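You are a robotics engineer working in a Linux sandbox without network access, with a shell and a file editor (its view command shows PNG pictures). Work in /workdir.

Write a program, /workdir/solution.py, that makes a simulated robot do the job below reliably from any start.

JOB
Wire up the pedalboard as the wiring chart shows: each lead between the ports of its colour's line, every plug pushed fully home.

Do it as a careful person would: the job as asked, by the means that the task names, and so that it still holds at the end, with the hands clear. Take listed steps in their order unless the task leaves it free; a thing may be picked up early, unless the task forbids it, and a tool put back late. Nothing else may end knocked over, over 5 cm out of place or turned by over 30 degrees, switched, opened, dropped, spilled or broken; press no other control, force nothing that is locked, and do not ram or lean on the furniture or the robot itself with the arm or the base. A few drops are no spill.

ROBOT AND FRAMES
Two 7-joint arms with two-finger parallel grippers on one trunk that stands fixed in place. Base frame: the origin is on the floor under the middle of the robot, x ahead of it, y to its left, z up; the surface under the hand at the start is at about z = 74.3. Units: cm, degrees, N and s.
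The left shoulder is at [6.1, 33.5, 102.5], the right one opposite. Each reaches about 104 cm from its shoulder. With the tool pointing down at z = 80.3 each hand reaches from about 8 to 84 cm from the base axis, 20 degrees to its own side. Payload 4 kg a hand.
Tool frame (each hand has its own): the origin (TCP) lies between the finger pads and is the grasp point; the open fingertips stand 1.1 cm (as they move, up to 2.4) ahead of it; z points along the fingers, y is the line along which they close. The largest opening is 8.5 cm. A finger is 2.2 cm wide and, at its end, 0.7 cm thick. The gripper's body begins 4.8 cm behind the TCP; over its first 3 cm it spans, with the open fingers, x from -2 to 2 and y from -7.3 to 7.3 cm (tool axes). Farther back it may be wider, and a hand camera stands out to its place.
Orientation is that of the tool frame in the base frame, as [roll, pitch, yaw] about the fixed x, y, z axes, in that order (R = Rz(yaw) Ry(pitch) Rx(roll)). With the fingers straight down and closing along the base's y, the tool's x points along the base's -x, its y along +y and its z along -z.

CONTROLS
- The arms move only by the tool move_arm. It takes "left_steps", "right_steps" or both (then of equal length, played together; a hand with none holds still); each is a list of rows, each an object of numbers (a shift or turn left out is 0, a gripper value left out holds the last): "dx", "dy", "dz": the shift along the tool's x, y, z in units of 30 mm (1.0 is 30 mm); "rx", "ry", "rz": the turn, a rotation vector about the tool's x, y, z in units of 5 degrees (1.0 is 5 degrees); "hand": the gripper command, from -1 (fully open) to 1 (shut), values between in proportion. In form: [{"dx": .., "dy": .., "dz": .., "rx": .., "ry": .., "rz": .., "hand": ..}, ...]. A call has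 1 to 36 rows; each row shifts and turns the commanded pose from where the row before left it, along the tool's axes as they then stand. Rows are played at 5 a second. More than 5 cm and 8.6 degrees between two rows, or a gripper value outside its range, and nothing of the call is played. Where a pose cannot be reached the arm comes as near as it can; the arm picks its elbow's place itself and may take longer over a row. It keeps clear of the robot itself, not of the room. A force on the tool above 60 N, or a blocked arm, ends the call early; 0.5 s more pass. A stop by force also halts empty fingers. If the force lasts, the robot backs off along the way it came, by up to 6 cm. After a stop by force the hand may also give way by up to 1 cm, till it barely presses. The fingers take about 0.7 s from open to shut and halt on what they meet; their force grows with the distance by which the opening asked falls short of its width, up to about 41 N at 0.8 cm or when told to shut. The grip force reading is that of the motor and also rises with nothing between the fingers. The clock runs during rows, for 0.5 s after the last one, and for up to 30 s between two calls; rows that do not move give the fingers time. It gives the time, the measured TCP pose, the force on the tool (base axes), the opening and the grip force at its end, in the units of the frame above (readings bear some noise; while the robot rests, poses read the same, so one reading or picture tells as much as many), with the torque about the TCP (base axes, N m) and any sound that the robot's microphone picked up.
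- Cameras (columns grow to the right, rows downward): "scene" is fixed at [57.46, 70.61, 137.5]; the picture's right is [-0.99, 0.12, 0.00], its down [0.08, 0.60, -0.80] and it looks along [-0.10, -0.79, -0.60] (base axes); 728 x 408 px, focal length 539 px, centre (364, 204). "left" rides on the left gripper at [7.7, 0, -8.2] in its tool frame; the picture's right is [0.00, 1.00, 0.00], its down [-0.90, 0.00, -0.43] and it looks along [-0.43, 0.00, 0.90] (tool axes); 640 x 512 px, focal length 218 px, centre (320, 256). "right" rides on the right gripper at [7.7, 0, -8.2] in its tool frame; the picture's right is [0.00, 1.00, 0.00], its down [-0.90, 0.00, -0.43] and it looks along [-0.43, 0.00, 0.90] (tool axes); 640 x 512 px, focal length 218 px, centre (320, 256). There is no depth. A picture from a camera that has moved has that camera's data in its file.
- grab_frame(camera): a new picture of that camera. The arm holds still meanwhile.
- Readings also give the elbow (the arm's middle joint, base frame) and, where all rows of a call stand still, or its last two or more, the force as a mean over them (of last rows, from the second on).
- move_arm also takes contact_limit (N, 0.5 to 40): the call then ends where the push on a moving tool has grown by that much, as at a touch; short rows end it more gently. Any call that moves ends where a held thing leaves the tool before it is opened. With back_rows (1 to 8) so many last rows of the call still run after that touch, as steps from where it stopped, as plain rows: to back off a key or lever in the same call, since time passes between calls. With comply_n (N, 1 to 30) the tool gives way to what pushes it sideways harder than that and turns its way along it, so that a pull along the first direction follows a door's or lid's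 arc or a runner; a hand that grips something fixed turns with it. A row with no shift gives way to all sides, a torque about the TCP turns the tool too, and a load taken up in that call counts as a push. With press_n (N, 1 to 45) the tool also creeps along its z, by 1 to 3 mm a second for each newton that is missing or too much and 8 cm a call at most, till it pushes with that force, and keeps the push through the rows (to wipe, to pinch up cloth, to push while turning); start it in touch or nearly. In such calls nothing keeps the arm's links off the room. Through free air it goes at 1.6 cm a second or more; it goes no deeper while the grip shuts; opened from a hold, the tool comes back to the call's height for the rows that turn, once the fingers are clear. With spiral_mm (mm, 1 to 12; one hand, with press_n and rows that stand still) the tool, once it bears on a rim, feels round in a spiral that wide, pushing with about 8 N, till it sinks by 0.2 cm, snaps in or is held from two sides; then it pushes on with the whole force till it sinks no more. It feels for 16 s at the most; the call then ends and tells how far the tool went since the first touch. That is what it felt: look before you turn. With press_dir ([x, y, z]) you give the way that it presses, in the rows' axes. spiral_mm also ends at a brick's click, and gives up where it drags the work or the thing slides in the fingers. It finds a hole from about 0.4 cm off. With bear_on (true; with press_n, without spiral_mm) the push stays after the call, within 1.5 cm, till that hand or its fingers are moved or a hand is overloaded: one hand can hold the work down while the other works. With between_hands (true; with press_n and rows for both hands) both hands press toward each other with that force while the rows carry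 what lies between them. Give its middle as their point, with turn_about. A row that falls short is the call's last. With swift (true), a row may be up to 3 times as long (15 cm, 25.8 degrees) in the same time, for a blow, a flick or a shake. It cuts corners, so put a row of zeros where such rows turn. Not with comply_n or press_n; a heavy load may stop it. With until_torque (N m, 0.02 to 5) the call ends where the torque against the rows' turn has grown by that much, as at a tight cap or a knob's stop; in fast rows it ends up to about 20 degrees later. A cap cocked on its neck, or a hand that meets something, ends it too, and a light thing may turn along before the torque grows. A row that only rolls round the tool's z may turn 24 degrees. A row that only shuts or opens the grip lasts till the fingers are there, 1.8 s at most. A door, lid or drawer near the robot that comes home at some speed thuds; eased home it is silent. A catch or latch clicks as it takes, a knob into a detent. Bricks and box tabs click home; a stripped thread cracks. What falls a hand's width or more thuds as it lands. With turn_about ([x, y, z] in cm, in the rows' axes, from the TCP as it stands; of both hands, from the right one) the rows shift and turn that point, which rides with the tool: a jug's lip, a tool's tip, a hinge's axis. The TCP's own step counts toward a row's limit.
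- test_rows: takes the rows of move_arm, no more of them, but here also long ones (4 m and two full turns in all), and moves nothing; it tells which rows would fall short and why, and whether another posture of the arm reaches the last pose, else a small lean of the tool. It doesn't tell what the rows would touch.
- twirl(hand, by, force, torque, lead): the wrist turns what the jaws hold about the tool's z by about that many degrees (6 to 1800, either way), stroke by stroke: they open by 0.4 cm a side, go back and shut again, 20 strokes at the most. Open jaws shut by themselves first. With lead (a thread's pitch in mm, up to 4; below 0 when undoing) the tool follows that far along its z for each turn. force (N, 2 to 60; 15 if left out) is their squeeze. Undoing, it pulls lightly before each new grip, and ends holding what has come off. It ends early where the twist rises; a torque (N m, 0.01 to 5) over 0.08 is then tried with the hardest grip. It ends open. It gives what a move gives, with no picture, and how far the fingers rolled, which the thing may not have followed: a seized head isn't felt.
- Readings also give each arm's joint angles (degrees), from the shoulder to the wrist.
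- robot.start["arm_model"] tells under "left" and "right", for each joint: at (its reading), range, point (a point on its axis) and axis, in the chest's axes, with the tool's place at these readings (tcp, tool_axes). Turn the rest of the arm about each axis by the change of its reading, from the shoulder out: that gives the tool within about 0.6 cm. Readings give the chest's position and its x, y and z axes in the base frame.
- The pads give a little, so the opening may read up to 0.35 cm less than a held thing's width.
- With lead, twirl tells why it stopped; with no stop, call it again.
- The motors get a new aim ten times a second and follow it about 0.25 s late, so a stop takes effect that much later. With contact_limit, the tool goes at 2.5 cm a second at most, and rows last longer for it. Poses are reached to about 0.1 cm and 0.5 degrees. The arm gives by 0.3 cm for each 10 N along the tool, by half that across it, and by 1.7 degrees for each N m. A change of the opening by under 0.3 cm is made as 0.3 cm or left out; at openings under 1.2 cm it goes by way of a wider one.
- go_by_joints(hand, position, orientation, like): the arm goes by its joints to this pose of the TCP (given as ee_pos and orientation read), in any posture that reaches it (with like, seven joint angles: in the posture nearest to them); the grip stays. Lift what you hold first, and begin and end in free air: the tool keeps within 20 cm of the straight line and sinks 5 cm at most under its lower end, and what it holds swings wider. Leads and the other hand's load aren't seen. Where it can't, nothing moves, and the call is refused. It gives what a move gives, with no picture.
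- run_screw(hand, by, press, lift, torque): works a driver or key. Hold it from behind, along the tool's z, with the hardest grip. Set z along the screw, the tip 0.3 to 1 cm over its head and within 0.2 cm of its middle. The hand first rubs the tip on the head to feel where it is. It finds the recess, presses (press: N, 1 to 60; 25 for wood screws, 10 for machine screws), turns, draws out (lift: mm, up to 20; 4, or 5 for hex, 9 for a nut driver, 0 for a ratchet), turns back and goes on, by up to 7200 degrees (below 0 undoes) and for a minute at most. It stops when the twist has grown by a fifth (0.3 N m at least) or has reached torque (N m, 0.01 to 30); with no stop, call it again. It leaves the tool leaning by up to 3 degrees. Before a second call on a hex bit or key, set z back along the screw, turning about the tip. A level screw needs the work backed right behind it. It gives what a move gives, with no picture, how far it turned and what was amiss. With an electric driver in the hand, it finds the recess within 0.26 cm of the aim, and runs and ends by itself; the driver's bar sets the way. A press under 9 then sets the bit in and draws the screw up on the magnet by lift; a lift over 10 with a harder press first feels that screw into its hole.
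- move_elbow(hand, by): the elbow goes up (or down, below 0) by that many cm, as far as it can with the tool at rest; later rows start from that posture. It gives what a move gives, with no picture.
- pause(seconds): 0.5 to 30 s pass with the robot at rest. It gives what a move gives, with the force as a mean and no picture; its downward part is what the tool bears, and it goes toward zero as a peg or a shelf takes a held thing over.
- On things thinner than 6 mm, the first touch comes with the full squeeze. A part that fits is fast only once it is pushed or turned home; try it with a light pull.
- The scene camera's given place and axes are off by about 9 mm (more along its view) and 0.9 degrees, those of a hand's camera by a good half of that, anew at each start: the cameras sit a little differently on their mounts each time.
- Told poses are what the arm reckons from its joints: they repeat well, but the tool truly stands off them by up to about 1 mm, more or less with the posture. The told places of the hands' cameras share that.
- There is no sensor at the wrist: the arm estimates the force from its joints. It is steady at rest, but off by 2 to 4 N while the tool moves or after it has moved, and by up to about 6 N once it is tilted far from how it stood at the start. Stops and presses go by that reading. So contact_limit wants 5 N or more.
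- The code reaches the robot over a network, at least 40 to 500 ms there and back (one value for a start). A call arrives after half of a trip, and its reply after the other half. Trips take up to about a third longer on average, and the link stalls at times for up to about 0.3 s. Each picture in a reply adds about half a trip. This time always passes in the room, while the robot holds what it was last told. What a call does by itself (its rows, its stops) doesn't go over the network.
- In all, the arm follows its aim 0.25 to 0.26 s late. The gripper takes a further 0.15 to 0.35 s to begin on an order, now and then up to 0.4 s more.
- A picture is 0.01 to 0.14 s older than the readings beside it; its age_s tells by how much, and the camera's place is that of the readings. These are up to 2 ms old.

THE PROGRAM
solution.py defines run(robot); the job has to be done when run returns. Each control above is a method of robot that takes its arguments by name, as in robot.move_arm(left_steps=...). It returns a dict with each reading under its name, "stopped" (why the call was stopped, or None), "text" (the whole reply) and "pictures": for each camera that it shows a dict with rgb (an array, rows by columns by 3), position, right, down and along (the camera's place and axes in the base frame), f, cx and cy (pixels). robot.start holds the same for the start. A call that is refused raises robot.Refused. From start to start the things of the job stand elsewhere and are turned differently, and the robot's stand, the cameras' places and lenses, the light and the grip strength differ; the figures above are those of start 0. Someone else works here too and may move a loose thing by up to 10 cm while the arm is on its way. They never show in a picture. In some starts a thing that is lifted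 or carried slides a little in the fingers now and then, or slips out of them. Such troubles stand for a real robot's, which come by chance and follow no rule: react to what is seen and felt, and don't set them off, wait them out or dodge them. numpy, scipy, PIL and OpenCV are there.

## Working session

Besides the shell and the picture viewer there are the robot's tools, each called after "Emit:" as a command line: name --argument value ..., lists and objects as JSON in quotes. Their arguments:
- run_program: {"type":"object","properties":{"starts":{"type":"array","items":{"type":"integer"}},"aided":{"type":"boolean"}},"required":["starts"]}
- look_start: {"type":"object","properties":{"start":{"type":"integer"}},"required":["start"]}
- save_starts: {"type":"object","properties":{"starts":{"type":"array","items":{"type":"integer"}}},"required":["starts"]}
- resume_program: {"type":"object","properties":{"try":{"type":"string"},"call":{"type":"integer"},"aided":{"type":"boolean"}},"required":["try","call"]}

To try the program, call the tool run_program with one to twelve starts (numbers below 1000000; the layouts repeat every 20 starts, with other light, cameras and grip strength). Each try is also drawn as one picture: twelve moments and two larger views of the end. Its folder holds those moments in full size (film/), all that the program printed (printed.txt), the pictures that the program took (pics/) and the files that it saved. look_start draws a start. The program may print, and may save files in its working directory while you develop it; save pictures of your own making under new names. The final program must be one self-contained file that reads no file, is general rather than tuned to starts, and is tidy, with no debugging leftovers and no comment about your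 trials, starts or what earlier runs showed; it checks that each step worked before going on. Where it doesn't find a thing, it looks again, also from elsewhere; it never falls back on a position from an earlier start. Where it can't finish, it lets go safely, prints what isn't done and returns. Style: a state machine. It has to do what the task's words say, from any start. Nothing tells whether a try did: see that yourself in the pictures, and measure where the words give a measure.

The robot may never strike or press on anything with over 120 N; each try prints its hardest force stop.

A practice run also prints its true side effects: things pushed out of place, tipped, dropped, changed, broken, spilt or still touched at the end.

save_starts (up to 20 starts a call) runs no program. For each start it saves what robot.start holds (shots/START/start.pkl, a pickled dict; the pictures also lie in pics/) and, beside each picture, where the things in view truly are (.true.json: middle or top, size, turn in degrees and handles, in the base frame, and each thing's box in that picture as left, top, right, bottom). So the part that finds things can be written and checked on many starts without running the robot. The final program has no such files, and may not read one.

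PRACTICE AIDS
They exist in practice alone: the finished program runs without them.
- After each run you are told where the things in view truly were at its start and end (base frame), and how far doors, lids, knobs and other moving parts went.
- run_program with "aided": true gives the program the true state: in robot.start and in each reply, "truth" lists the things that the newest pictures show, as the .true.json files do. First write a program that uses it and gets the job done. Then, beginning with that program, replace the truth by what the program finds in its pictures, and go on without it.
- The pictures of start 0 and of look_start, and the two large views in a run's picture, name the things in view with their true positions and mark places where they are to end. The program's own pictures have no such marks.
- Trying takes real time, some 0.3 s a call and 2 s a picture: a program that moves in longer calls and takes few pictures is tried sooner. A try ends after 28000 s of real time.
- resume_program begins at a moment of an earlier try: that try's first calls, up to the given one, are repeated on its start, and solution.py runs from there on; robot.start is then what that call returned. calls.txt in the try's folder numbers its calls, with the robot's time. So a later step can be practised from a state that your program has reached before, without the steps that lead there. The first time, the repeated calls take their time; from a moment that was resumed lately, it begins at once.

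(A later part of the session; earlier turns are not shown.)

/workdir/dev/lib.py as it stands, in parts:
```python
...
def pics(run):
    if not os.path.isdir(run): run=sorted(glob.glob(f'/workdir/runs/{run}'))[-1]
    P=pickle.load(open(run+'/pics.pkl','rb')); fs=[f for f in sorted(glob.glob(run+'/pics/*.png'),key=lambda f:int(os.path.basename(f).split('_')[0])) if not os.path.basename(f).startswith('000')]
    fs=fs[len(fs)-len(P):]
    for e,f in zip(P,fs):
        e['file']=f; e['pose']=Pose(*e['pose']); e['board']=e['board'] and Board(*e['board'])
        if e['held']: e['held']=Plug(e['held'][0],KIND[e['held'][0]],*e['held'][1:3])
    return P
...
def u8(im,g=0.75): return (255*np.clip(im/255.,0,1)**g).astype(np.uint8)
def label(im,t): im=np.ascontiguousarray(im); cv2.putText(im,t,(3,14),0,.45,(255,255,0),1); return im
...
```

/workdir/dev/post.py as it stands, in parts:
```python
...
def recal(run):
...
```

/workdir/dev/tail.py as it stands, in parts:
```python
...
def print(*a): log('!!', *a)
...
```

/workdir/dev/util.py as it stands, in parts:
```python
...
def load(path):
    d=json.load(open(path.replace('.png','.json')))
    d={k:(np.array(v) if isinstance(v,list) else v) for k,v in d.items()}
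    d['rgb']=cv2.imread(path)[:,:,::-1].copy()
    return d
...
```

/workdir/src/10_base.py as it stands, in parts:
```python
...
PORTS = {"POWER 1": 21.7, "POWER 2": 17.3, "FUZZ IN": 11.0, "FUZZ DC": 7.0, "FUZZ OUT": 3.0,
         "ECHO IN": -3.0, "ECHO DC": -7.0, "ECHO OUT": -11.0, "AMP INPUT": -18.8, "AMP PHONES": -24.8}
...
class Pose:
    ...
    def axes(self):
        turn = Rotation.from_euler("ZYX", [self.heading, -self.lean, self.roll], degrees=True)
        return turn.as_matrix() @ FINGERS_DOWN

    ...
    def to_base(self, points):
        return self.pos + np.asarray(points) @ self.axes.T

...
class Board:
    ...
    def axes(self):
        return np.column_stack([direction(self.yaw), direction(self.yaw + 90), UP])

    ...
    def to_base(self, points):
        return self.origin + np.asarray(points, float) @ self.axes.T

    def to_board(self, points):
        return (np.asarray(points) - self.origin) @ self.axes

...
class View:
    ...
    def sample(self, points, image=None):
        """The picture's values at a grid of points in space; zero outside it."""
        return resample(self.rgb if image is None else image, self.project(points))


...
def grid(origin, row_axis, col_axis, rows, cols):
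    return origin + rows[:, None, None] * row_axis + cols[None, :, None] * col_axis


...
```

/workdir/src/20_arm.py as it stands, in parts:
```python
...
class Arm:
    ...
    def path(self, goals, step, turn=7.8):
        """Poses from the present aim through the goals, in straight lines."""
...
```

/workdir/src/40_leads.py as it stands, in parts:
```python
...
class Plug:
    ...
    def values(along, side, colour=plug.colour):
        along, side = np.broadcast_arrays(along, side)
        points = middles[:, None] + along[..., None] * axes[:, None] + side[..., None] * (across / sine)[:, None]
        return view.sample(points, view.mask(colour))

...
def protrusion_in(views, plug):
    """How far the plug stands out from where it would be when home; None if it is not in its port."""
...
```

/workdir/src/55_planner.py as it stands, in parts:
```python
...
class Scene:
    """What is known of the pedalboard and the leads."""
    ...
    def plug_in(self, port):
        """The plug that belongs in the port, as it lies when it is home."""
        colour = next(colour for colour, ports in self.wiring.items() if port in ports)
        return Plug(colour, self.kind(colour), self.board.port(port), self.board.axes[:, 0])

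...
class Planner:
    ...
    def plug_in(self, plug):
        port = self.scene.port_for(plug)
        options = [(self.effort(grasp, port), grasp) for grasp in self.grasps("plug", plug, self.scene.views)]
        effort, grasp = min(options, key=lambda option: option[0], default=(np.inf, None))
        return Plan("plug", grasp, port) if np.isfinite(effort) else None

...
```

View /tmp/m0.png

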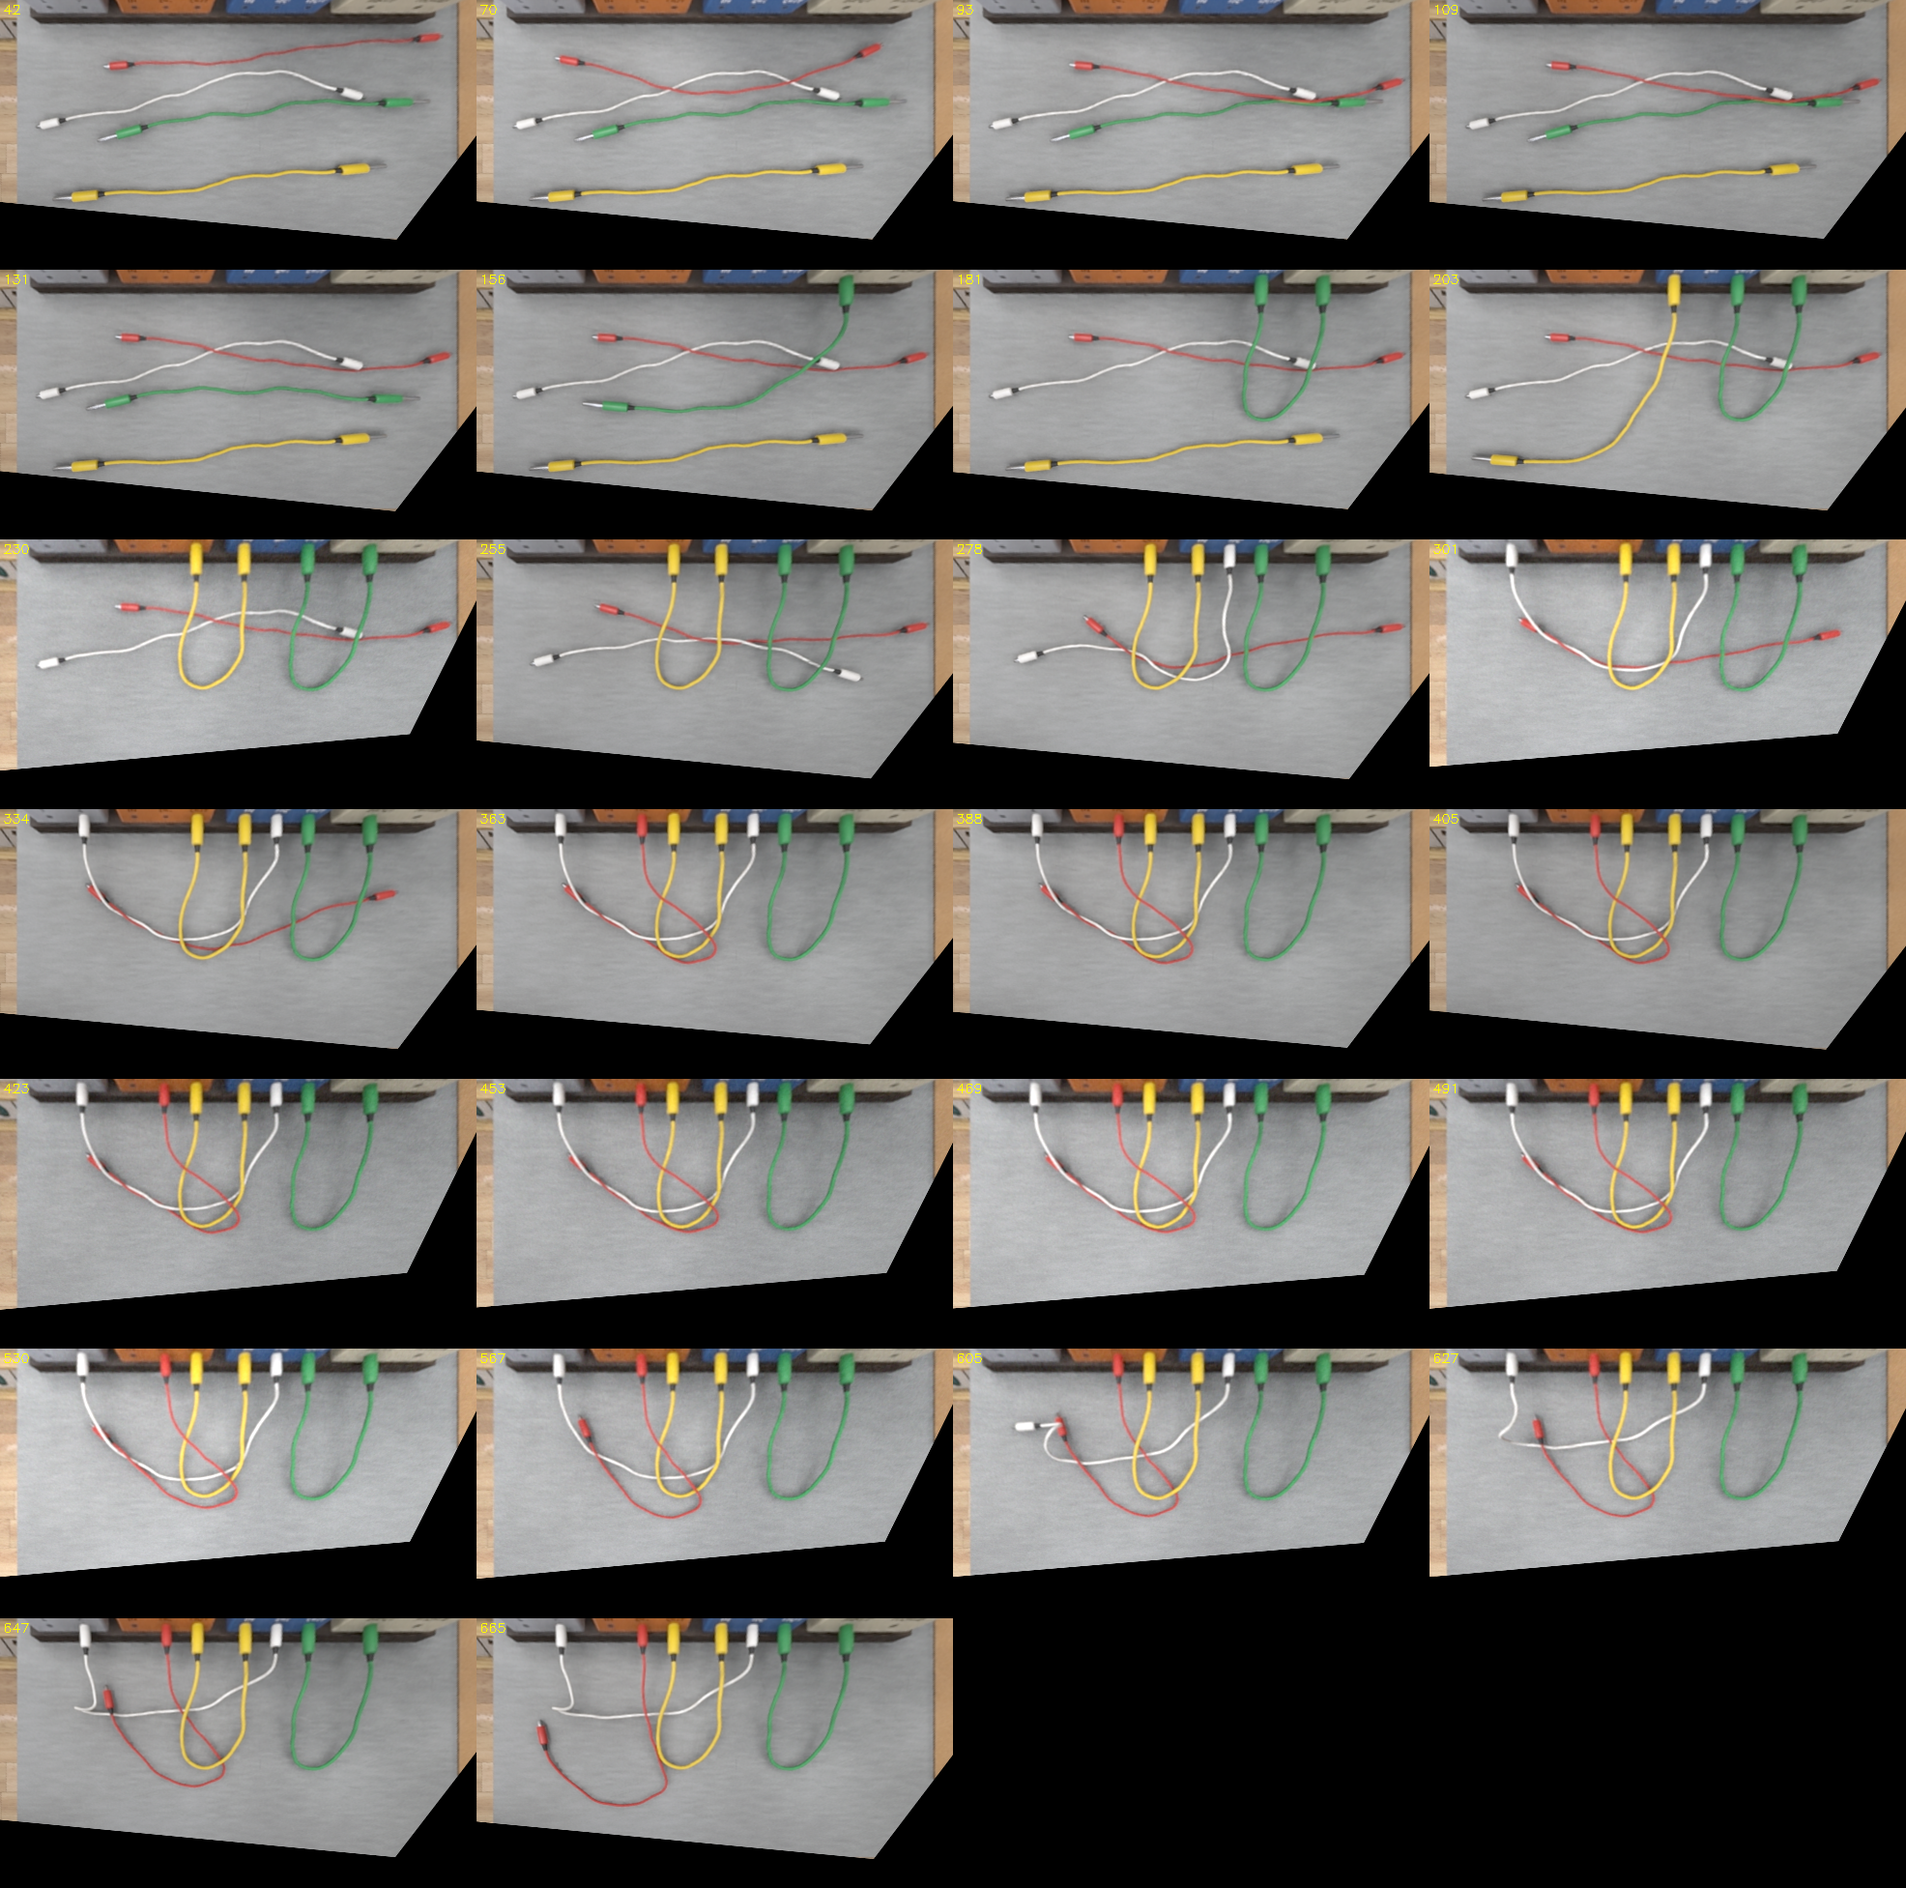

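```bash
cd /workdir/dev; for r in ../runs/029*; do echo "== $r $(tail -1 $r/calls.txt)"; cut -c1-90 $r/printed.txt | grep -v Done; done; python - <<'E'
from lib import *
P=pics('028*7013')
e=[e for e in P if e['tag']=='inspect'][-1]
for t in e['truth']:
    if 'plug' in t['name'] or 'fuzz' in t['name'].lower(): print(t)
E
```

```text
== ../runs/029_start20100 471 929.7 s go_by_joints
Setback in lay_down: the left arm did not arrive: stopped in row 3 (left hand): the force 
Setback in lay_down: the right arm did not arrive: stopped in row 5 (right hand): the forc
Setback in pick: the fingers met something 0.50 cm too high
Setback in aim: the red lead cannot be taken as it lies
== ../runs/029_start21121 253 562.5 s go_by_joints
== ../runs/029_start22142 314 657.5 s go_by_joints
Setback in aim: the green lead cannot be taken as it lies
== ../runs/029_start23163 310 654.1 s go_by_joints
== ../runs/029_start24184 246 534.1 s go_by_joints
== ../runs/029_start25205 276 577.4 s go_by_joints
== ../runs/029_start26226 344 659.0 s go_by_joints
Setback in pick: the fingers met something 0.77 cm too high
== ../runs/029_start27247 637 1328.0 s go_by_joints
Setback in aim: the green lead cannot be taken as it lies
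Setback in aim: the red lead cannot be taken as it lies
Setback in choose: no plug can be taken
Setback in aim: the red lead cannot be taken as it lies
Setback in choose: no plug can be taken
Setback in aim: the red lead cannot be taken as it lies
Setback in lay_down: the left arm did not arrive: stopped in row 3 (left hand): the force 
Setback in lay_down: the left arm did not arrive: stopped in row 3 (left hand): the force 
Setback in line_up: the red plug is not seen in the fingers
Setback in pick: the fingers met something 0.37 cm too high
== ../runs/029_start28268 267 593.5 s go_by_joints
== ../runs/029_start29289 244 535.4 s go_by_joints
{'name': 'yellow plug', 'centre': [69.1, 12.0, 78.5], 'size': [1.3, 1.4, 7.4], 'yaw': -120.0, 'tilt': 90, 'foot_top_z': [77.8, 79.2]}
{'name': 'yellow plug', 'centre': [69.1, 6.0, 78.5], 'size': [1.3, 1.4, 7.4], 'yaw': -76.0, 'tilt': 90, 'foot_top_z': [77.8, 79.2]}
{'name': 'green plug', 'centre': [69.1, -2.0, 78.5], 'size': [1.3, 1.4, 7.4], 'yaw': 96.0, 'tilt': 91, 'foot_top_z': [77.7, 79.2]}
{'name': 'green plug', 'centre': [69.1, -9.8, 78.5], 'size': [1.3, 1.4, 7.4], 'yaw': -84.0, 'tilt': 90, 'foot_top_z': [77.8, 79.2]}
{'name': 'red plug', 'centre': [68.6, 30.7, 78.5], 'size': [1.1, 1.2, 4.4], 'yaw': 92.0, 'tilt': 91, 'foot_top_z': [77.8, 79.2]}
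{'name': 'red plug', 'centre': [68.5, 16.0, 78.4], 'size': [1.1, 1.2, 4.4], 'yaw': 83.0, 'tilt': 92, 'foot_top_z': [77.6, 79.2]}
{'name': 'white plug', 'centre': [68.6, 26.3, 78.5], 'size': [1.1, 1.2, 4.4], 'yaw': 90.0, 'tilt': 91, 'foot_top_z': [77.7, 79.2]}
{'name': 'white plug', 'centre': [68.5, 2.0, 78.4], 'size': [1.1, 1.2, 4.4], 'yaw': 88.0, 'tilt': 93, 'foot_top_z': [77.5, 79.3]}
```

```bash
cd /workdir; cat runs/0[12]*/log.txt 2>/dev/null | grep -oP "gap [0-9.]+ \K(\[.*?\]|a [a-z ,]+|[a-z]+ [a-z ,]*(snap|click|thud|pop)[a-z ,]*)" | grep -v '^\[[-0-9]' | sort | uniq -c | sort -rn | head -20; grep -h snap runs/028_start7013/log.txt | head -3; cd dev; python - <<'E'
from lib import *
from collections import Counter
C=Counter()
for run in sorted(glob.glob('/workdir/runs/02[0-8]*')):
    if not os.path.exists(run+'/pics.pkl'): continue
    try: P=pickle.load(open(run+'/pics.pkl','rb'))
    except Exception as x: continue
    I=[e for e in P if e['tag']=='inspect' and e['truth']]
    if not I: continue
    seen={}
    for e in I[-3:]:
        for t in e['truth']:
            if t['name'].endswith('plug'): seen[(t['name'],round(t['centre'][1]))]=t
    o=e['board'][0]; x0=49.73+5*round((o[0]-49.73)/5); y0=-1+5*round((o[1]+1)/5)
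    for t in seen.values():
        port=min(PORTS,key=lambda p:abs(PORTS[p]+y0-t['centre'][1]))
        C[port,round(t['centre'][0]-x0+0.03,1),t['centre'][2],t['tilt']]+=1
for k in sorted(C): print(k,C[k])
E
```

```text
    155 r 3 {'pres': 28.0, 'spir': 4.0} t322 [ -4.43 -18.77   1.82] h0 l-8 r-2 F [-5.2 -1.   1.2] gap 0.73 snap stopped in row 3 (right hand): it sank and bears again, or is held from two sides; the commanded pose is now the measured one  
    195 l 3 {'pres': 28.0, 'spir': 4.0} t409 [ -4.46 -11.1    1.79] h-1 l-7 r2 F [-1.3  1.5  1.5] gap 0.73 snap stopped in row 3 (left hand): it sank and bears again, or is held from two sides; the commanded pose is now the measured one  
    256 l 3 {'pres': 28.0, 'spir': 4.0} t559 [-4.44 -3.1   1.73] h-0 l-8 r1 F [-3.2  1.   2.7] gap 0.73 snap stopped in row 3 (left hand): it sank and bears again, or is held from two sides; the commanded pose is now the measured one  
('AMP INPUT', -0.6, 78.5, 90) 8
('AMP INPUT', -0.6, 78.5, 91) 4
('ECHO DC', -1.2, 78.4, 93) 1
('ECHO DC', -1.2, 78.5, 88) 1
('ECHO DC', -1.1, 78.4, 92) 1
('ECHO DC', -1.1, 78.5, 90) 4
('ECHO DC', -1.1, 78.5, 91) 5
('ECHO IN', -0.6, 78.5, 90) 9
('ECHO IN', -0.6, 78.5, 91) 3
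('ECHO OUT', -0.6, 78.5, 90) 7
('ECHO OUT', -0.6, 78.5, 91) 5
('FUZZ DC', -1.2, 78.4, 92) 1
('FUZZ DC', -1.1, 78.4, 92) 1
('FUZZ DC', -1.1, 78.5, 90) 4
('FUZZ DC', -1.1, 78.5, 91) 6
('FUZZ OUT', -0.6, 78.5, 90) 5
('FUZZ OUT', -0.6, 78.5, 91) 7
('POWER 1', -1.1, 78.5, 90) 5
('POWER 1', -1.1, 78.5, 91) 6
('POWER 1', -1.1, 78.5, 92) 1
('POWER 2', -1.1, 78.5, 90) 7
('POWER 2', -1.1, 78.5, 91) 5
```

```bash
cd /workdir; cat dev/s.sh; dev/s.sh '028*7013' | cut -c1-170 | tail -50; cd dev; cat > tr.py <<'E'
from lib import *
for run in sorted(glob.glob('/workdir/runs/'+sys.argv[1])):
    if not os.path.exists(run+'/pics.pkl'): continue
    P=pickle.load(open(run+'/pics.pkl','rb')); last={}
    for e in P:
        if not e['truth'] or not e['board']: continue
        o=e['board'][0]; x0=49.73+5*round((o[0]-49.73)/5); y0=-1+5*round((o[1]+1)/5)
        for t in e['truth']:
            if t['name'] in('red plug','white plug') and t['centre'][0]>x0-2.2 and abs(t['centre'][2]-78.5)<.4 and e['tag'] not in('line_up',):
                port=min(PORTS,key=lambda p:abs(PORTS[p]+y0-t['centre'][1]))
                v=(round(t['centre'][0]-x0+0.03,1),round(t['centre'][1]-y0-PORTS[port],1),t['centre'][2],t['tilt'],t['yaw'])
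                last.setdefault(port,[])
                if not last[port] or last[port][-1][1][:4]!=v[:4]: last[port].append((e['call'],v))
    for port,l in last.items():
        if any(v[0]<-1.15 or abs(v[3]-90)>1 for _,v in l): print(os.path.basename(run),port,l)
E
python tr.py '0[12]*'
```

```text
#!/bin/bash
# short story of each run
for d in /workdir/runs/$1; do echo "== $(basename $d)"; awk '/^  PLAN/{gsub(/\[ +/,"[");gsub(/  +/," "); printf "%s.%s.%s ", substr($2,1,1)=="p"?"P":toupper($2), substr($3,1,1), substr($4,1,1)} /^!!/{print "\n   " n " " $0} /^    [0-9]+ /{n=$1} /STATE press_home/{printf "PRESS(%s) ", n} /spir/{printf "spiral(%s) ", n} /SEATS/{s=$0} END{gsub(/[A-Z][A-Z 0-9]+.: /,"",s); print "\n   " s}' $d/log.txt | cut -c1-220; done
== 028_start7013
RELAY.r.w 
   44 !! Setback in pick: the fingers have shut to 0.00 cm
TUG.r.w 
   60 !! Setback in pick: the fingers met something 0.55 cm too high
TUG.r.w RELAY.r.w P.r.g 
   121 !! INJECTED weak push
PRESS(126) spiral(132) PRESS(148) spiral(155) P.l.g 
   184 !! INJECTED weak push
PRESS(189) spiral(195) 
   199 !! Setback in inspect: the left arm did not arrive: it fell short
P.l.y 
   222 !! INJECTED weak push
PRESS(227) spiral(233) PRESS(249) spiral(256) P.l.y 
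   283 !! INJECTED weak push
PRESS(288) spiral(294) RELAY.r.w P.r.w 
   341 !! INJECTED weak push

   342 !! Setback in insert: the white plug does not go into ECHO DC
P.r.w P.l.w 
   397 !! INJECTED weak push

   398 !! Setback in insert: the white plug does not go into POWER 2
P.l.w P.l.r 
   452 !! INJECTED weak push

   453 !! Setback in insert: the red plug does not go into FUZZ DC
RELAY.r.r P.l.r P.l.r 
   530 !! INJECTED weak push

   531 !! Setback in insert: the red plug does not go into POWER 1
P.l.r 
   575 !! Done: every plug is home in its port.

     SEATS {'-0.09, '-0.11, '-0.08, '-0.08, '-0.07, '-0.0, '-0.02, '0.06}
012_start4 FUZZ DC [(165, (-1.1, 0.0, 78.5, 92, -17.0)), (192, (-1.1, 0.0, 78.5, 91, -19.0))]
014_start0 POWER 1 [(283, (-1.1, 0.0, 78.4, 92, -88.0))]
015_start2 POWER 2 [(445, (-1.1, 0.0, 78.4, 92, 171.0)), (535, (-1.1, 0.0, 78.5, 92, 171.0)), (600, (-1.1, 0.0, 78.5, 91, 170.0))]
016_start6 FUZZ DC [(468, (-1.1, 0.0, 78.5, 92, 20.0)), (495, (-1.1, 0.0, 78.5, 91, 22.0))]
017_start215 POWER 1 [(604, (-1.1, 0.0, 78.5, 92, 178.0))]
017_start418 FUZZ DC [(215, (-1.1, 0.0, 78.6, 88, 97.0)), (238, (-1.1, 0.0, 78.5, 88, 96.0))]
026_start7004 ECHO DC [(405, (-1.2, 0.0, 78.6, 88, 92.0)), (531, (-1.2, 0.0, 78.5, 88, 92.0))]
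026_start7012 FUZZ DC [(528, (-1.1, 0.0, 78.4, 92, -35.0))]
027_start7011 ECHO DC [(185, (-1.1, 0.0, 78.4, 92, 19.0))]
027_start7014 ECHO DC [(549, (-1.6, 0.0, 78.5, 90, 90.0)), (636, (-1.1, 0.0, 78.5, 91, 91.0))]
027_start7015 ECHO DC [(382, (-1.1, 0.0, 78.5, 92, -27.0)), (405, (-1.1, 0.0, 78.5, 91, -28.0))]
028_start7001 ECHO DC [(238, (-1.8, 0.0, 78.5, 90, -3.0)), (276, (-1.1, 0.0, 78.5, 91, 89.0))]
028_start7001 POWER 2 [(295, (-1.8, 0.0, 78.5, 90, 90.0)), (334, (-1.1, 0.0, 78.5, 91, 92.0))]
028_start7001 FUZZ DC [(352, (-1.7, 0.0, 78.5, 91, -68.0)), (391, (-1.1, 0.0, 78.5, 91, -38.0))]
028_start7001 POWER 1 [(410, (-1.8, 0.0, 78.5, 90, 90.0)), (449, (-1.1, 0.0, 78.5, 92, 94.0))]
028_start7013 ECHO DC [(343, (-1.7, 0.0, 78.5, 90, 90.0)), (380, (-1.2, 0.0, 78.4, 93, 87.0))]
028_start7013 POWER 2 [(399, (-1.7, 0.0, 78.5, 91, 90.0)), (436, (-1.1, 0.0, 78.5, 91, 90.0))]
028_start7013 FUZZ DC [(454, (-1.7, 0.0, 78.4, 92, -82.0)), (515, (-1.2, 0.0, 78.4, 93, 80.0)), (569, (-1.2, 0.0, 78.4, 92, 83.0))]
028_start7013 POWER 1 [(532, (-1.6, 0.0, 78.5, 90, 90.0)), (569, (-1.1, 0.0, 78.5, 91, 92.0))]
```

```bash
cd /workdir/dev; cat > ph.py <<'E'
# last few surveys of each run without logs
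from post import *
rows=[]
for run in sorted(glob.glob('/workdir/runs/'+sys.argv[1])):
    if run.endswith(tuple(sys.argv[2:])) and sys.argv[2:]: continue
    b,fs,V=recal(run); ims=[]
    for f in fs[11:]:
        j=json.load(open(f[:-4]+'.json')); e=b.to_board(j['position'])
        if e[2]>25 and e[1]>0 and -16<e[0]<-10: ims.append(f)
    ims=[ims[0]]+ims[-4:]
    rows.append(np.hstack([label(u8(V(f).sample(grid(b.to_base([0,0,-4.1]),b.axes[:,0],b.axes[:,1],np.arange(3,-33,-0.18),np.arange(31,-38,-0.18)))),run[-5:]+' '+os.path.basename(f)[:3]) for f in ims]))
cv2.imwrite('/tmp/m0.png',np.vstack(rows)[...,::-1])
E
python ph.py '029*' 20100 27247
```

```text
(no output)
```

View /tmp/m0.png

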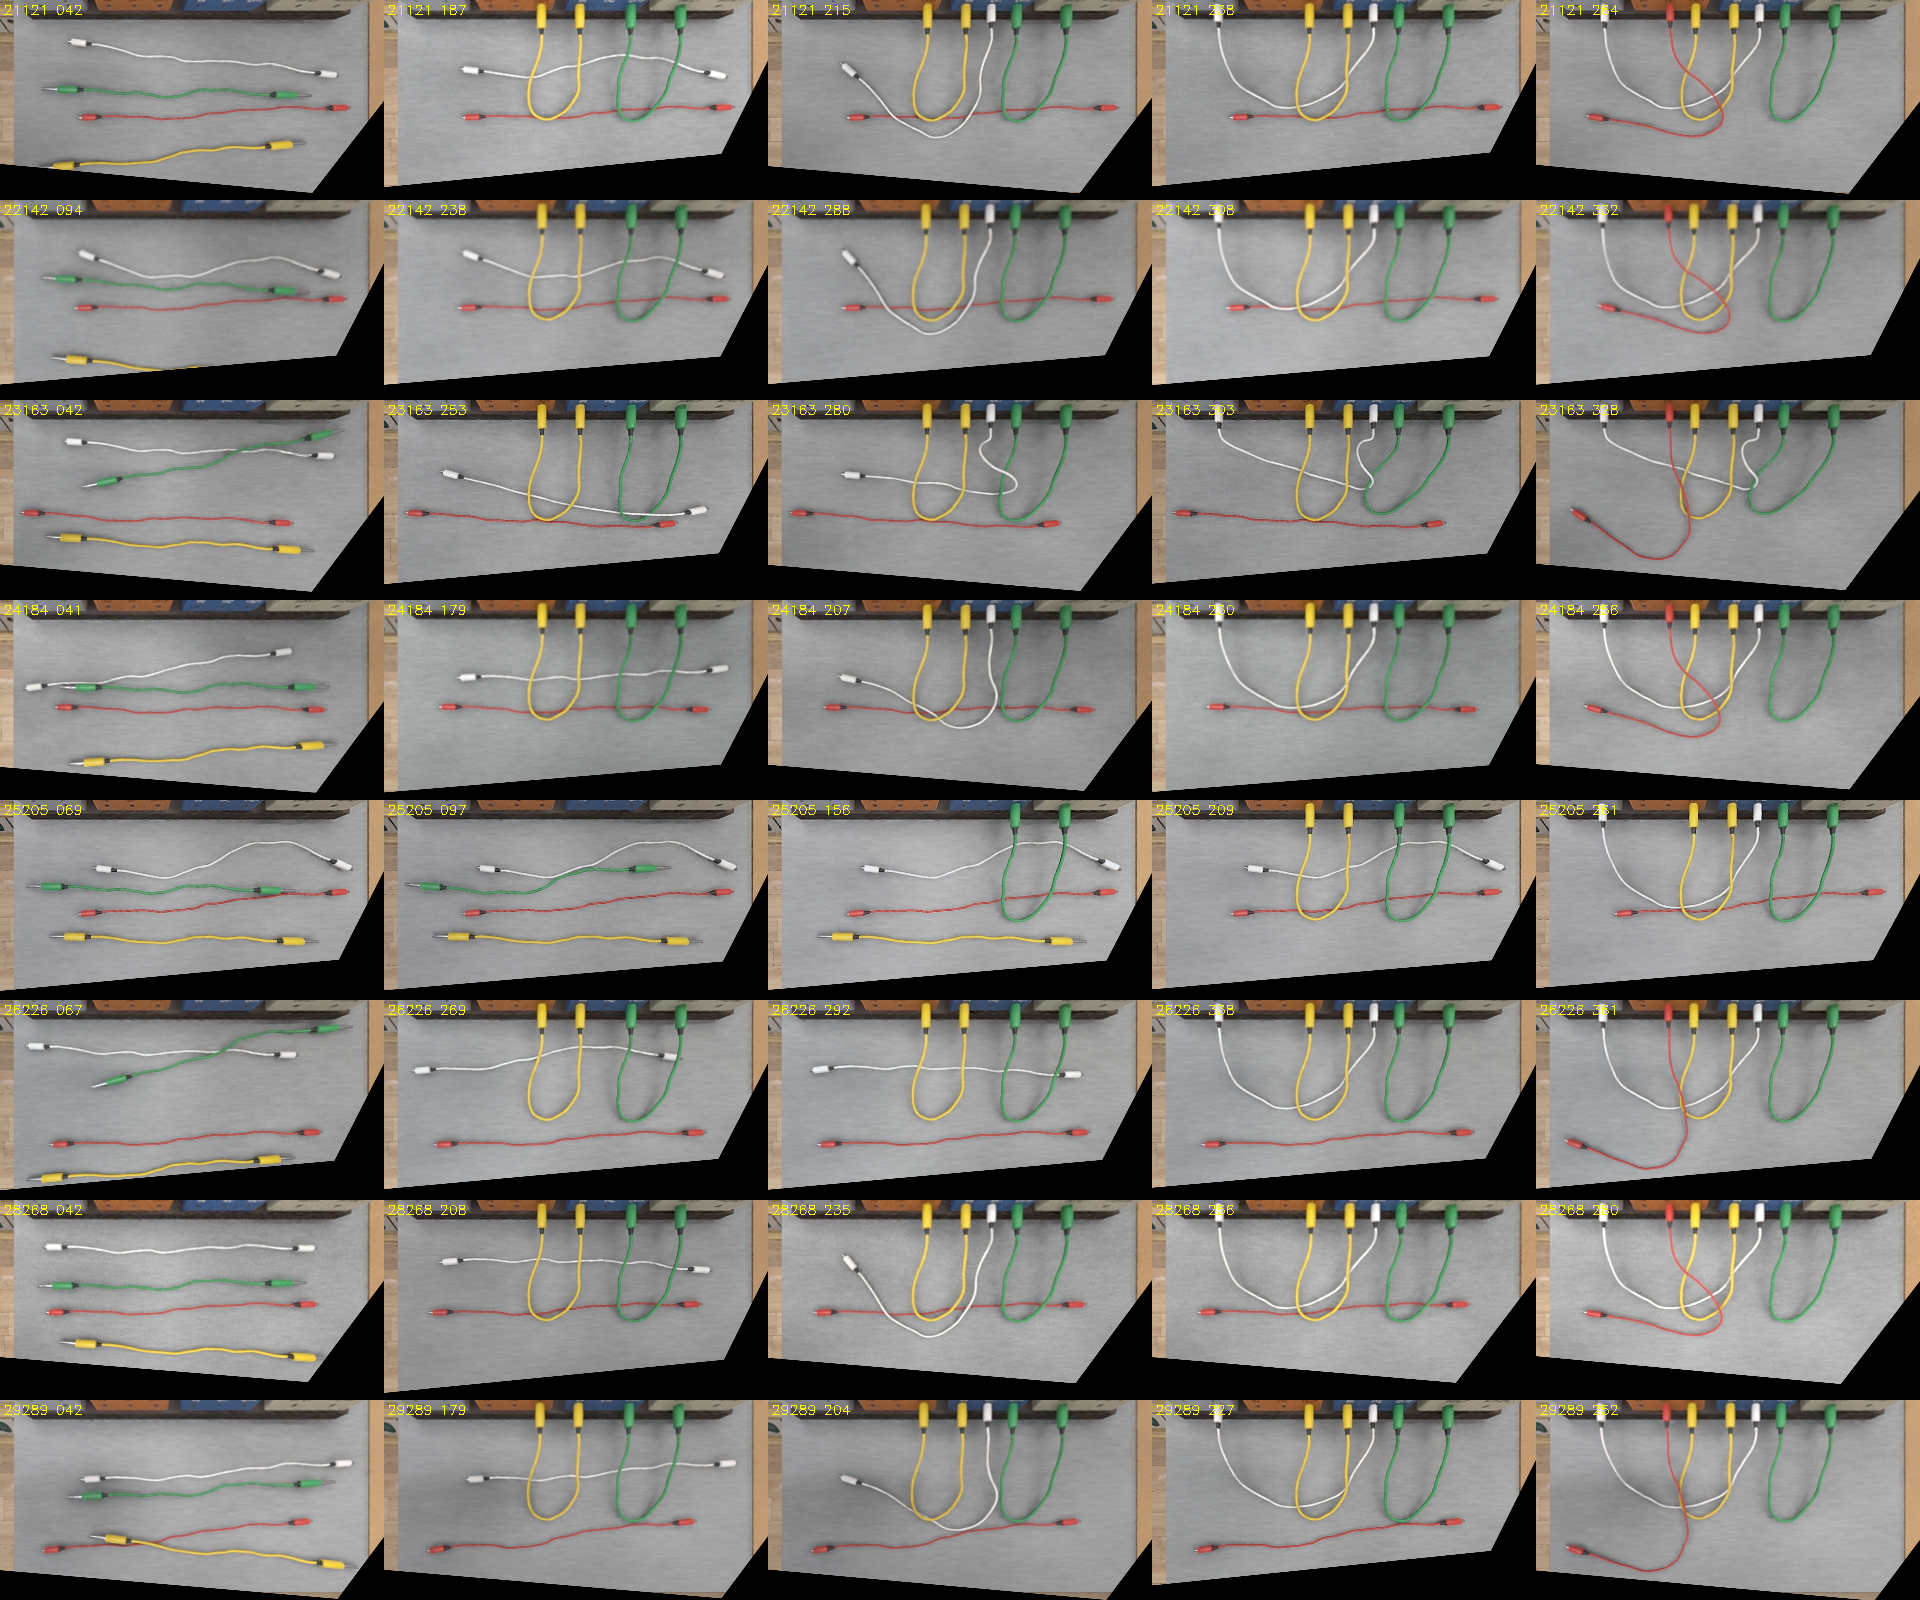

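```bash
cd /workdir; ls shots | tr '\n' ' '; cd dev; python - <<'E'
from lib import *
import json
for k in range(20):
    fs=glob.glob(f'/workdir/shots/{k}/pics/*.true.json')+glob.glob(f'/workdir/shots/{k}/*.true.json')
    T={}
    for f in fs:
        j=json.load(open(f)); j=j if isinstance(j,list) else j.get('things',j)
        for t in j: T[(t['name'],tuple(t.get('centre',t.get('top',[0]))))]=t
    ts=list(T.values())
    fz=[t for t in ts if 'fuzz' in t['name'].lower()]
    if k==0: print([t['name'] for t in ts])
    c=fz[0].get('centre',fz[0].get('top')); x0=49.73+5*round((c[0]-4-49.73)/5); y0=-1+5*round((c[1]-7+1)/5)
    L={}
    for t in ts:
        if t['name'].endswith('plug'): L.setdefault(t['name'][0],[]).append((round(t['centre'][0]-x0),round(t['centre'][1]-y0)))
    print(k,(x0,y0),'  '.join(f"{c}{sorted(v,key=lambda p:-p[1])}" for c,v in sorted(L.items(),key=lambda cv:-np.mean([p[0] for p in cv[1]]))))
E
```

```text
0 1 10 11 12 13 14 15 16 17 18 19 2 3 4 5 6 7 8 9 ['yellow patch lead', 'yellow plug', 'yellow plug', 'green patch lead', 'green plug', 'green plug', 'red power lead', 'red plug', 'red plug', 'white power lead', 'white plug', 'white plug', 'blue duster']Traceback (most recent call last):
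  File "<stdin>", line 12, in <module>
IndexError: list index out of range
```

```bash
cd /workdir/dev; python - <<'E'
from lib import *
import json
org={}
for run in sorted(glob.glob('/workdir/runs/0[012]*')):
    k=int(run.split('start')[1])%20
    if k in org: continue
    if os.path.exists(run+'/pics.pkl'):
        try:
            P=pickle.load(open(run+'/pics.pkl','rb')); org[k]=P[-1]['board'][0]
        except Exception: pass
for k in range(20):
    fs=glob.glob(f'/workdir/shots/{k}/pics/*.true.json')
    T={}
    for f in fs:
        j=json.load(open(f)); j=j if isinstance(j,list) else j.get('things',j)
        for t in j: T[(t['name'],tuple(t.get('centre',t.get('top',[0]))))]=t
    ts=list(T.values()); x0,y0=org[k][:2] if k in org else (0,0)
    L={}
    for t in ts:
        if t['name'].endswith('plug'): L.setdefault(t['name'][0],[]).append((round(t['centre'][0]-x0),round(t['centre'][1]-y0)))
    print(k,(round(x0),round(y0)),'  '.join(f"{c}{sorted(v,key=lambda p:-p[1])}" for c,v in sorted(L.items(),key=lambda cv:-np.mean([p[0] for p in cv[1]]))).replace(', ',','))
E
```

```text
0 (53, 0) w[(-3,13),(-2,-32)]  r[(-10,12),(-8,-33)]  g[(-13,20),(-12,-20)]  y[(-26,15),(-21,-25)]
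1 (60, -1) w[(-5,17),(-10,-28)]  g[(-13,20),(-14,-21)]  r[(-18,15),(-16,-30)]  y[(-27,20),(-23,-20)]
2 (70, 14) w[(-3,23),(-4,-22)]  g[(-11,20),(-13,-21)]  r[(-16,16),(-15,-29)]  y[(-25,18),(-29,-22)]
3 (60, 4) w[(-5,18),(-7,-27)]  g[(-12,13),(-3,-27)]  r[(-17,25),(-19,-20)]  y[(-22,19),(-24,-22)]
4 (55, -1) w[(-12,25),(-6,-20)]  g[(-13,17),(-12,-24)]  r[(-16,19),(-16,-26)]  y[(-26,15),(-23,-26)]
5 (65, 9) w[(-5,18),(-8,-26)]  g[(-12,23),(-13,-18)]  r[(-17,15),(-14,-29)]  y[(-21,19),(-22,-22)]
6 (65, 9) g[(-4,14),(-3,-27)]  w[(-5,24),(-7,-20)]  r[(-23,20),(-21,-25)]  y[(-29,23),(-25,-18)]
7 (65, -6) r[(-6,14),(-2,-31)]  w[(-15,24),(-11,-20)]  g[(-16,13),(-12,-27)]  y[(-25,20),(-21,-21)]
8 (60, -6) w[(-5,21),(-6,-24)]  g[(-12,21),(-12,-20)]  r[(-17,21),(-16,-24)]  y[(-23,17),(-25,-24)]
9 (55, 14) w[(-11,14),(-8,-30)]  g[(-14,15),(-12,-25)]  r[(-24,22),(-19,-23)]  y[(-22,11),(-27,-29)]
10 (60, 9) w[(-6,19),(-8,-26)]  g[(-14,24),(-12,-17)]  r[(-16,16),(-18,-29)]  y[(-24,22),(-24,-19)]
11 (60, 9) w[(-8,15),(-10,-30)]  g[(-14,21),(-14,-20)]  r[(-17,20),(-19,-25)]  y[(-26,17),(-23,-24)]
12 (55, 4) w[(-11,24),(-8,-21)]  g[(-14,16),(-12,-25)]  r[(-19,23),(-17,-21)]  y[(-25,19),(-22,-22)]
13 (70, 9) w[(-8,18),(-4,-27)]  g[(-14,12),(-12,-29)]  r[(-19,21),(-18,-24)]  y[(-21,13),(-22,-28)]
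14 (50, -1) w[(-8,17),(-6,-27)]  g[(-11,19),(-12,-22)]  r[(-14,21),(-16,-23)]  y[(-26,18),(-22,-22)]
15 (60, -6) w[(-16,13),(-5,-30)]  g[(-13,22),(-13,-19)]  r[(-21,22),(-21,-23)]  y[(-20,11),(-29,-29)]
16 (60, 9) w[(-9,15),(-3,-29)]  g[(-4,22),(-12,-18)]  r[(-17,16),(-17,-28)]  y[(-21,17),(-21,-24)]
17 (70, -1) w[(-8,23),(-9,-21)]  r[(-4,11),(-19,-31)]  g[(-13,13),(-14,-27)]  y[(-26,12),(-28,-28)]
18 (55, 4) w[(-7,20),(-6,-25)]  g[(-13,18),(-11,-23)]  r[(-21,16),(-15,-29)]  y[(-26,11),(-27,-30)]
19 (65, 9) w[(-6,19),(-8,-26)]  g[(-11,21),(-11,-20)]  r[(-14,22),(-21,-22)]  y[(-24,17),(-24,-24)]
```

```bash
cd /workdir; cp -r src /tmp/src_v16; cat dev/plan.py; cat dev/ed.py; grep -h SEATS runs/02[0-8]*/log.txt | tail -60 | python -c "
import sys,re,numpy as np
R=[]
for l in sys.stdin:
    d=eval(l.split('SEATS')[1])
    if len(d)==8 and all(v is not None for v in d.values()): R.append([d[k] for k in ['POWER 1','POWER 2','FUZZ DC','ECHO DC','FUZZ OUT','ECHO IN','ECHO OUT','AMP INPUT']])
R=np.array(R); R=R[R.max(1)<0.2]; np.set_printoptions(precision=3,suppress=True); print(len(R)); print(R.mean(0)); print(R.std(0)); print(R.max(0)); D=R-np.median(R[:,4:],axis=1)[:,None]; print(D.mean(0)); print(D.std(0)); print(D.max(0))"
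```

```text
# plan.py RUN [calls...]: replay the planner on recorded survey pairs
exec(open('/workdir/dev/lib.py').read())
W={"white": ("POWER 2", "ECHO DC"), "red": ("POWER 1", "FUZZ DC"),"yellow": ("FUZZ OUT", "ECHO IN"), "green": ("ECHO OUT", "AMP INPUT")}
class R: start={'chest position':[0,0,102.48],'arm_model':{n:dict(point=[0,[6.1,33.5*s,0]]) for n,s in SIDE.items()},**{f'{n}_{k}':v for n in SIDE for k,v in (('orientation',[180,0,180]),('ee_pos',[40,0,100]))}}
def pl(b,p): return '%s%s h%.0f s%.2f'%(p.colour[0],np.round(b.to_board(p.middle),1),heading_of(p.axis),p.score)
def scenes(run,calls=None):
    P=pics(run)
    for i,e in enumerate(P[:-1]):
        if e['tag']=='survey' and P[i-1]['tag']!='survey' or (e['tag']=='survey' and P[i+1]['tag']=='survey' and calls and e['call'] in calls):
            if calls and e['call'] not in calls: continue
            sc=Scene(e['board'],W); sc.seated=e['seated']; sc.views=[v.balance(table_grey(v,e['board'])) for v in (view(e),view(P[i+1]))]; sc.add_plugs(sc.views); sc.add_stand_ins()
            arms=[Arm(R,n) for n in SIDE]
            yield e,sc,Planner(sc,arms),[a for a in arms if a.name==e['hand']][0]
if __name__=='__main__':
    for e,sc,pn,arm in scenes(sys.argv[1],[int(a) for a in sys.argv[2:]]):
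        t=time.time(); p=pn.next_plan(arm); b=sc.board
        print(e['call'],' | '.join(pl(b,q) for q in sc.loose))
        print('   ',p and (p.action,p.grasp.arm.name,pl(b,p.grasp.plug),p.grasp.pose.roll,p.port,p.target and b.to_board(p.target.pos)),'%.1fs'%(time.time()-t))
def sub(f,a,b,n=1):
    import glob
    f=glob.glob(f'/workdir/src/{f}*')[0]; s=open(f).read(); assert a in s,(f,a); open(f,'w').write(s.replace(a,b,n))
6
[-0.005 -0.055  0.02  -0.027 -0.057 -0.05  -0.087 -0.08 ]
[0.014 0.013 0.026 0.019 0.021 0.019 0.019 0.031]
[ 0.02 -0.04  0.06 -0.   -0.02 -0.02 -0.05 -0.02]
[ 0.062  0.012  0.087  0.04   0.01   0.017 -0.02  -0.013]
[0.022 0.02  0.032 0.023 0.009 0.01  0.009 0.01 ]
[ 0.085  0.035  0.145  0.085  0.025  0.025 -0.005  0.   ]
```

```bash
cd /workdir/dev; cat > fin.py <<'E'
# final inspection measures of runs without logs
from post import *
R=[]
for run in sorted(glob.glob('/workdir/runs/'+sys.argv[1])):
    b,fs,V=recal(run); sc=Scene(b,W); vs=[V(f) for f in fs[-3:]]
    r=[protrusion_in(vs,sc.plug_in(p)) for p in ['POWER 1','POWER 2','FUZZ DC','ECHO DC','FUZZ OUT','ECHO IN','ECHO OUT','AMP INPUT']]
    print(run[-5:],'x err %.2f'%((b.origin[0]-49.73+2.5)%5-2.5),' '.join('   -  ' if x is None else '%5.2f '%x for x in r))
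E
python fin.py '029*'; grep -h SEATS ../runs/01[5-9]*/log.txt ../runs/02[0-5]*/log.txt | sed "s/'[A-Z 0-9]*': //g" | tail -40
```

```text
20100 x err -0.02 -0.04   0.25  -0.02  -0.02  -0.06  -0.04  -0.07  -0.06 
21121 x err 0.05 -0.04  -0.04  -0.04  -0.10  -0.08  -0.10  -0.09  -0.12 
22142 x err -0.04  0.02  -0.03   0.02  -0.04  -0.02  -0.00  -0.03  -0.06 
23163 x err 0.03 -0.03  -0.04  -0.00  -0.04  -0.04  -0.06  -0.05  -0.06 
24184 x err 0.08  0.01  -0.01   0.06  -0.06  -0.02  -0.00  -0.04  -0.08 
25205 x err 0.11 -0.06  -0.05  -0.06  -0.12  -0.08  -0.12  -0.12  -0.13 
26226 x err 0.03 -0.06  -0.05  -0.02  -0.08  -0.06  -0.06  -0.06  -0.09 
27247 x err -0.02  0.04   0.06   0.10  -0.00  -0.02  -0.04  -0.07  -0.08 
28268 x err 0.03 -0.00  -0.03   0.02  -0.08  -0.08  -0.06  -0.09  -0.09 
29289 x err 0.03 -0.03  -0.08  -0.00  -0.06  -0.06  -0.08  -0.07  -0.09 
  SEATS {-0.04, -0.08, -0.04, -0.04, -0.05, -0.06, 0.03, -0.0}
  SEATS {-0.09, -0.1, -0.06, -0.1, None, None, None, None}
  SEATS {-0.1, -0.1, -0.06, -0.1, None, None, None, None}
  SEATS {-0.08, -0.1, -0.06, -0.08, None, None, None, None}
  SEATS {-0.09, -0.1, -0.06, -0.08, None, None, None, None}
  SEATS {-0.11, -0.11, -0.06, -0.1, -0.04, None, None, None}
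  SEATS {-0.1, -0.11, -0.06, -0.1, -0.05, None, None, None}
  SEATS {-0.09, -0.1, -0.06, -0.1, -0.04, None, None, None}
  SEATS {-0.09, -0.1, -0.06, -0.1, -0.06, None, None, None}
  SEATS {-0.12, -0.1, -0.08, -0.1, -0.06, None, None, None}
  SEATS {-0.1, -0.1, -0.08, -0.08, -0.07, None, -0.07, -0.06}
  SEATS {-0.1, -0.1, -0.08, -0.1, -0.06, -0.1, -0.06, -0.06}
  SEATS {-0.11, -0.12, -0.08, -0.08, -0.1, -0.1, -0.02, -0.0}
  SEATS {-0.05, -0.09, -0.06, -0.06, -0.07, -0.08, -0.04, -0.02}
  SEATS {-0.07, -0.09, -0.04, -0.04, -0.08, -0.06, -0.0, -0.04}
  SEATS {-0.04, -0.05, -0.04, -0.06, -0.05, -0.06, -0.03, -0.02}
  SEATS {-0.1, -0.07, -0.08, -0.04, -0.05, -0.08, -0.03, 0.02}
  SEATS {-0.09, -0.08, -0.04, -0.02, -0.07, -0.06, -0.03, -0.0}
  SEATS {-0.05, -0.08, -0.04, -0.06, -0.07, -0.06, -0.03, -0.0}
  SEATS {-0.09, -0.1, -0.12, -0.1, -0.06, -0.1, -0.04, -0.08}
  SEATS {-0.06, -0.08, -0.06, -0.08, -0.07, -0.04, -0.03, -0.06}
  SEATS {-0.11, -0.13, -0.06, -0.06, -0.06, -0.08, -0.06, -0.02}
  SEATS {0.04, -0.06, -0.02, -0.04, -0.0, -0.04, -0.01, -0.02}
  SEATS {-0.11, -0.1, -0.08, -0.08, -0.07, -0.08, -0.0, -0.04}
  SEATS {-0.08, -0.07, 0.02, -0.06, -0.07, -0.06, -0.01, -0.0}
  SEATS {-0.14, -0.12, -0.06, -0.08, -0.06, -0.1, -0.01, -0.04}
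  SEATS {-0.1, -0.12, -0.06, -0.08, -0.07, -0.08, -0.03, -0.0}
  SEATS {-0.11, -0.08, -0.06, -0.08, -0.05, -0.08, -0.02, -0.02}
  SEATS {-0.13, -0.14, -0.08, -0.08, -0.08, -0.12, -0.02, -0.02}
  SEATS {None, None, None, None, None, None, None, None}
  SEATS {-0.04, None, -0.02, -0.04, -0.05, -0.05, -0.0, -0.02}
  SEATS {-0.08, -0.12, -0.06, -0.06, -0.1, -0.1, -0.05, -0.04}
  SEATS {-0.11, -0.09, -0.08, -0.08, -0.06, -0.06, 0.05, 0.04}
  SEATS {-0.08, -0.1, -0.08, 0.04, -0.08, -0.08, -0.01, -0.02}
  SEATS {-0.17, -0.05, -0.14, -0.14, -0.13, -0.12, -0.11, -0.1}
  SEATS {None, -0.09, None, None, None, None, None, None}
  SEATS {None, 1.56, None, None, None, None, None, None}
```

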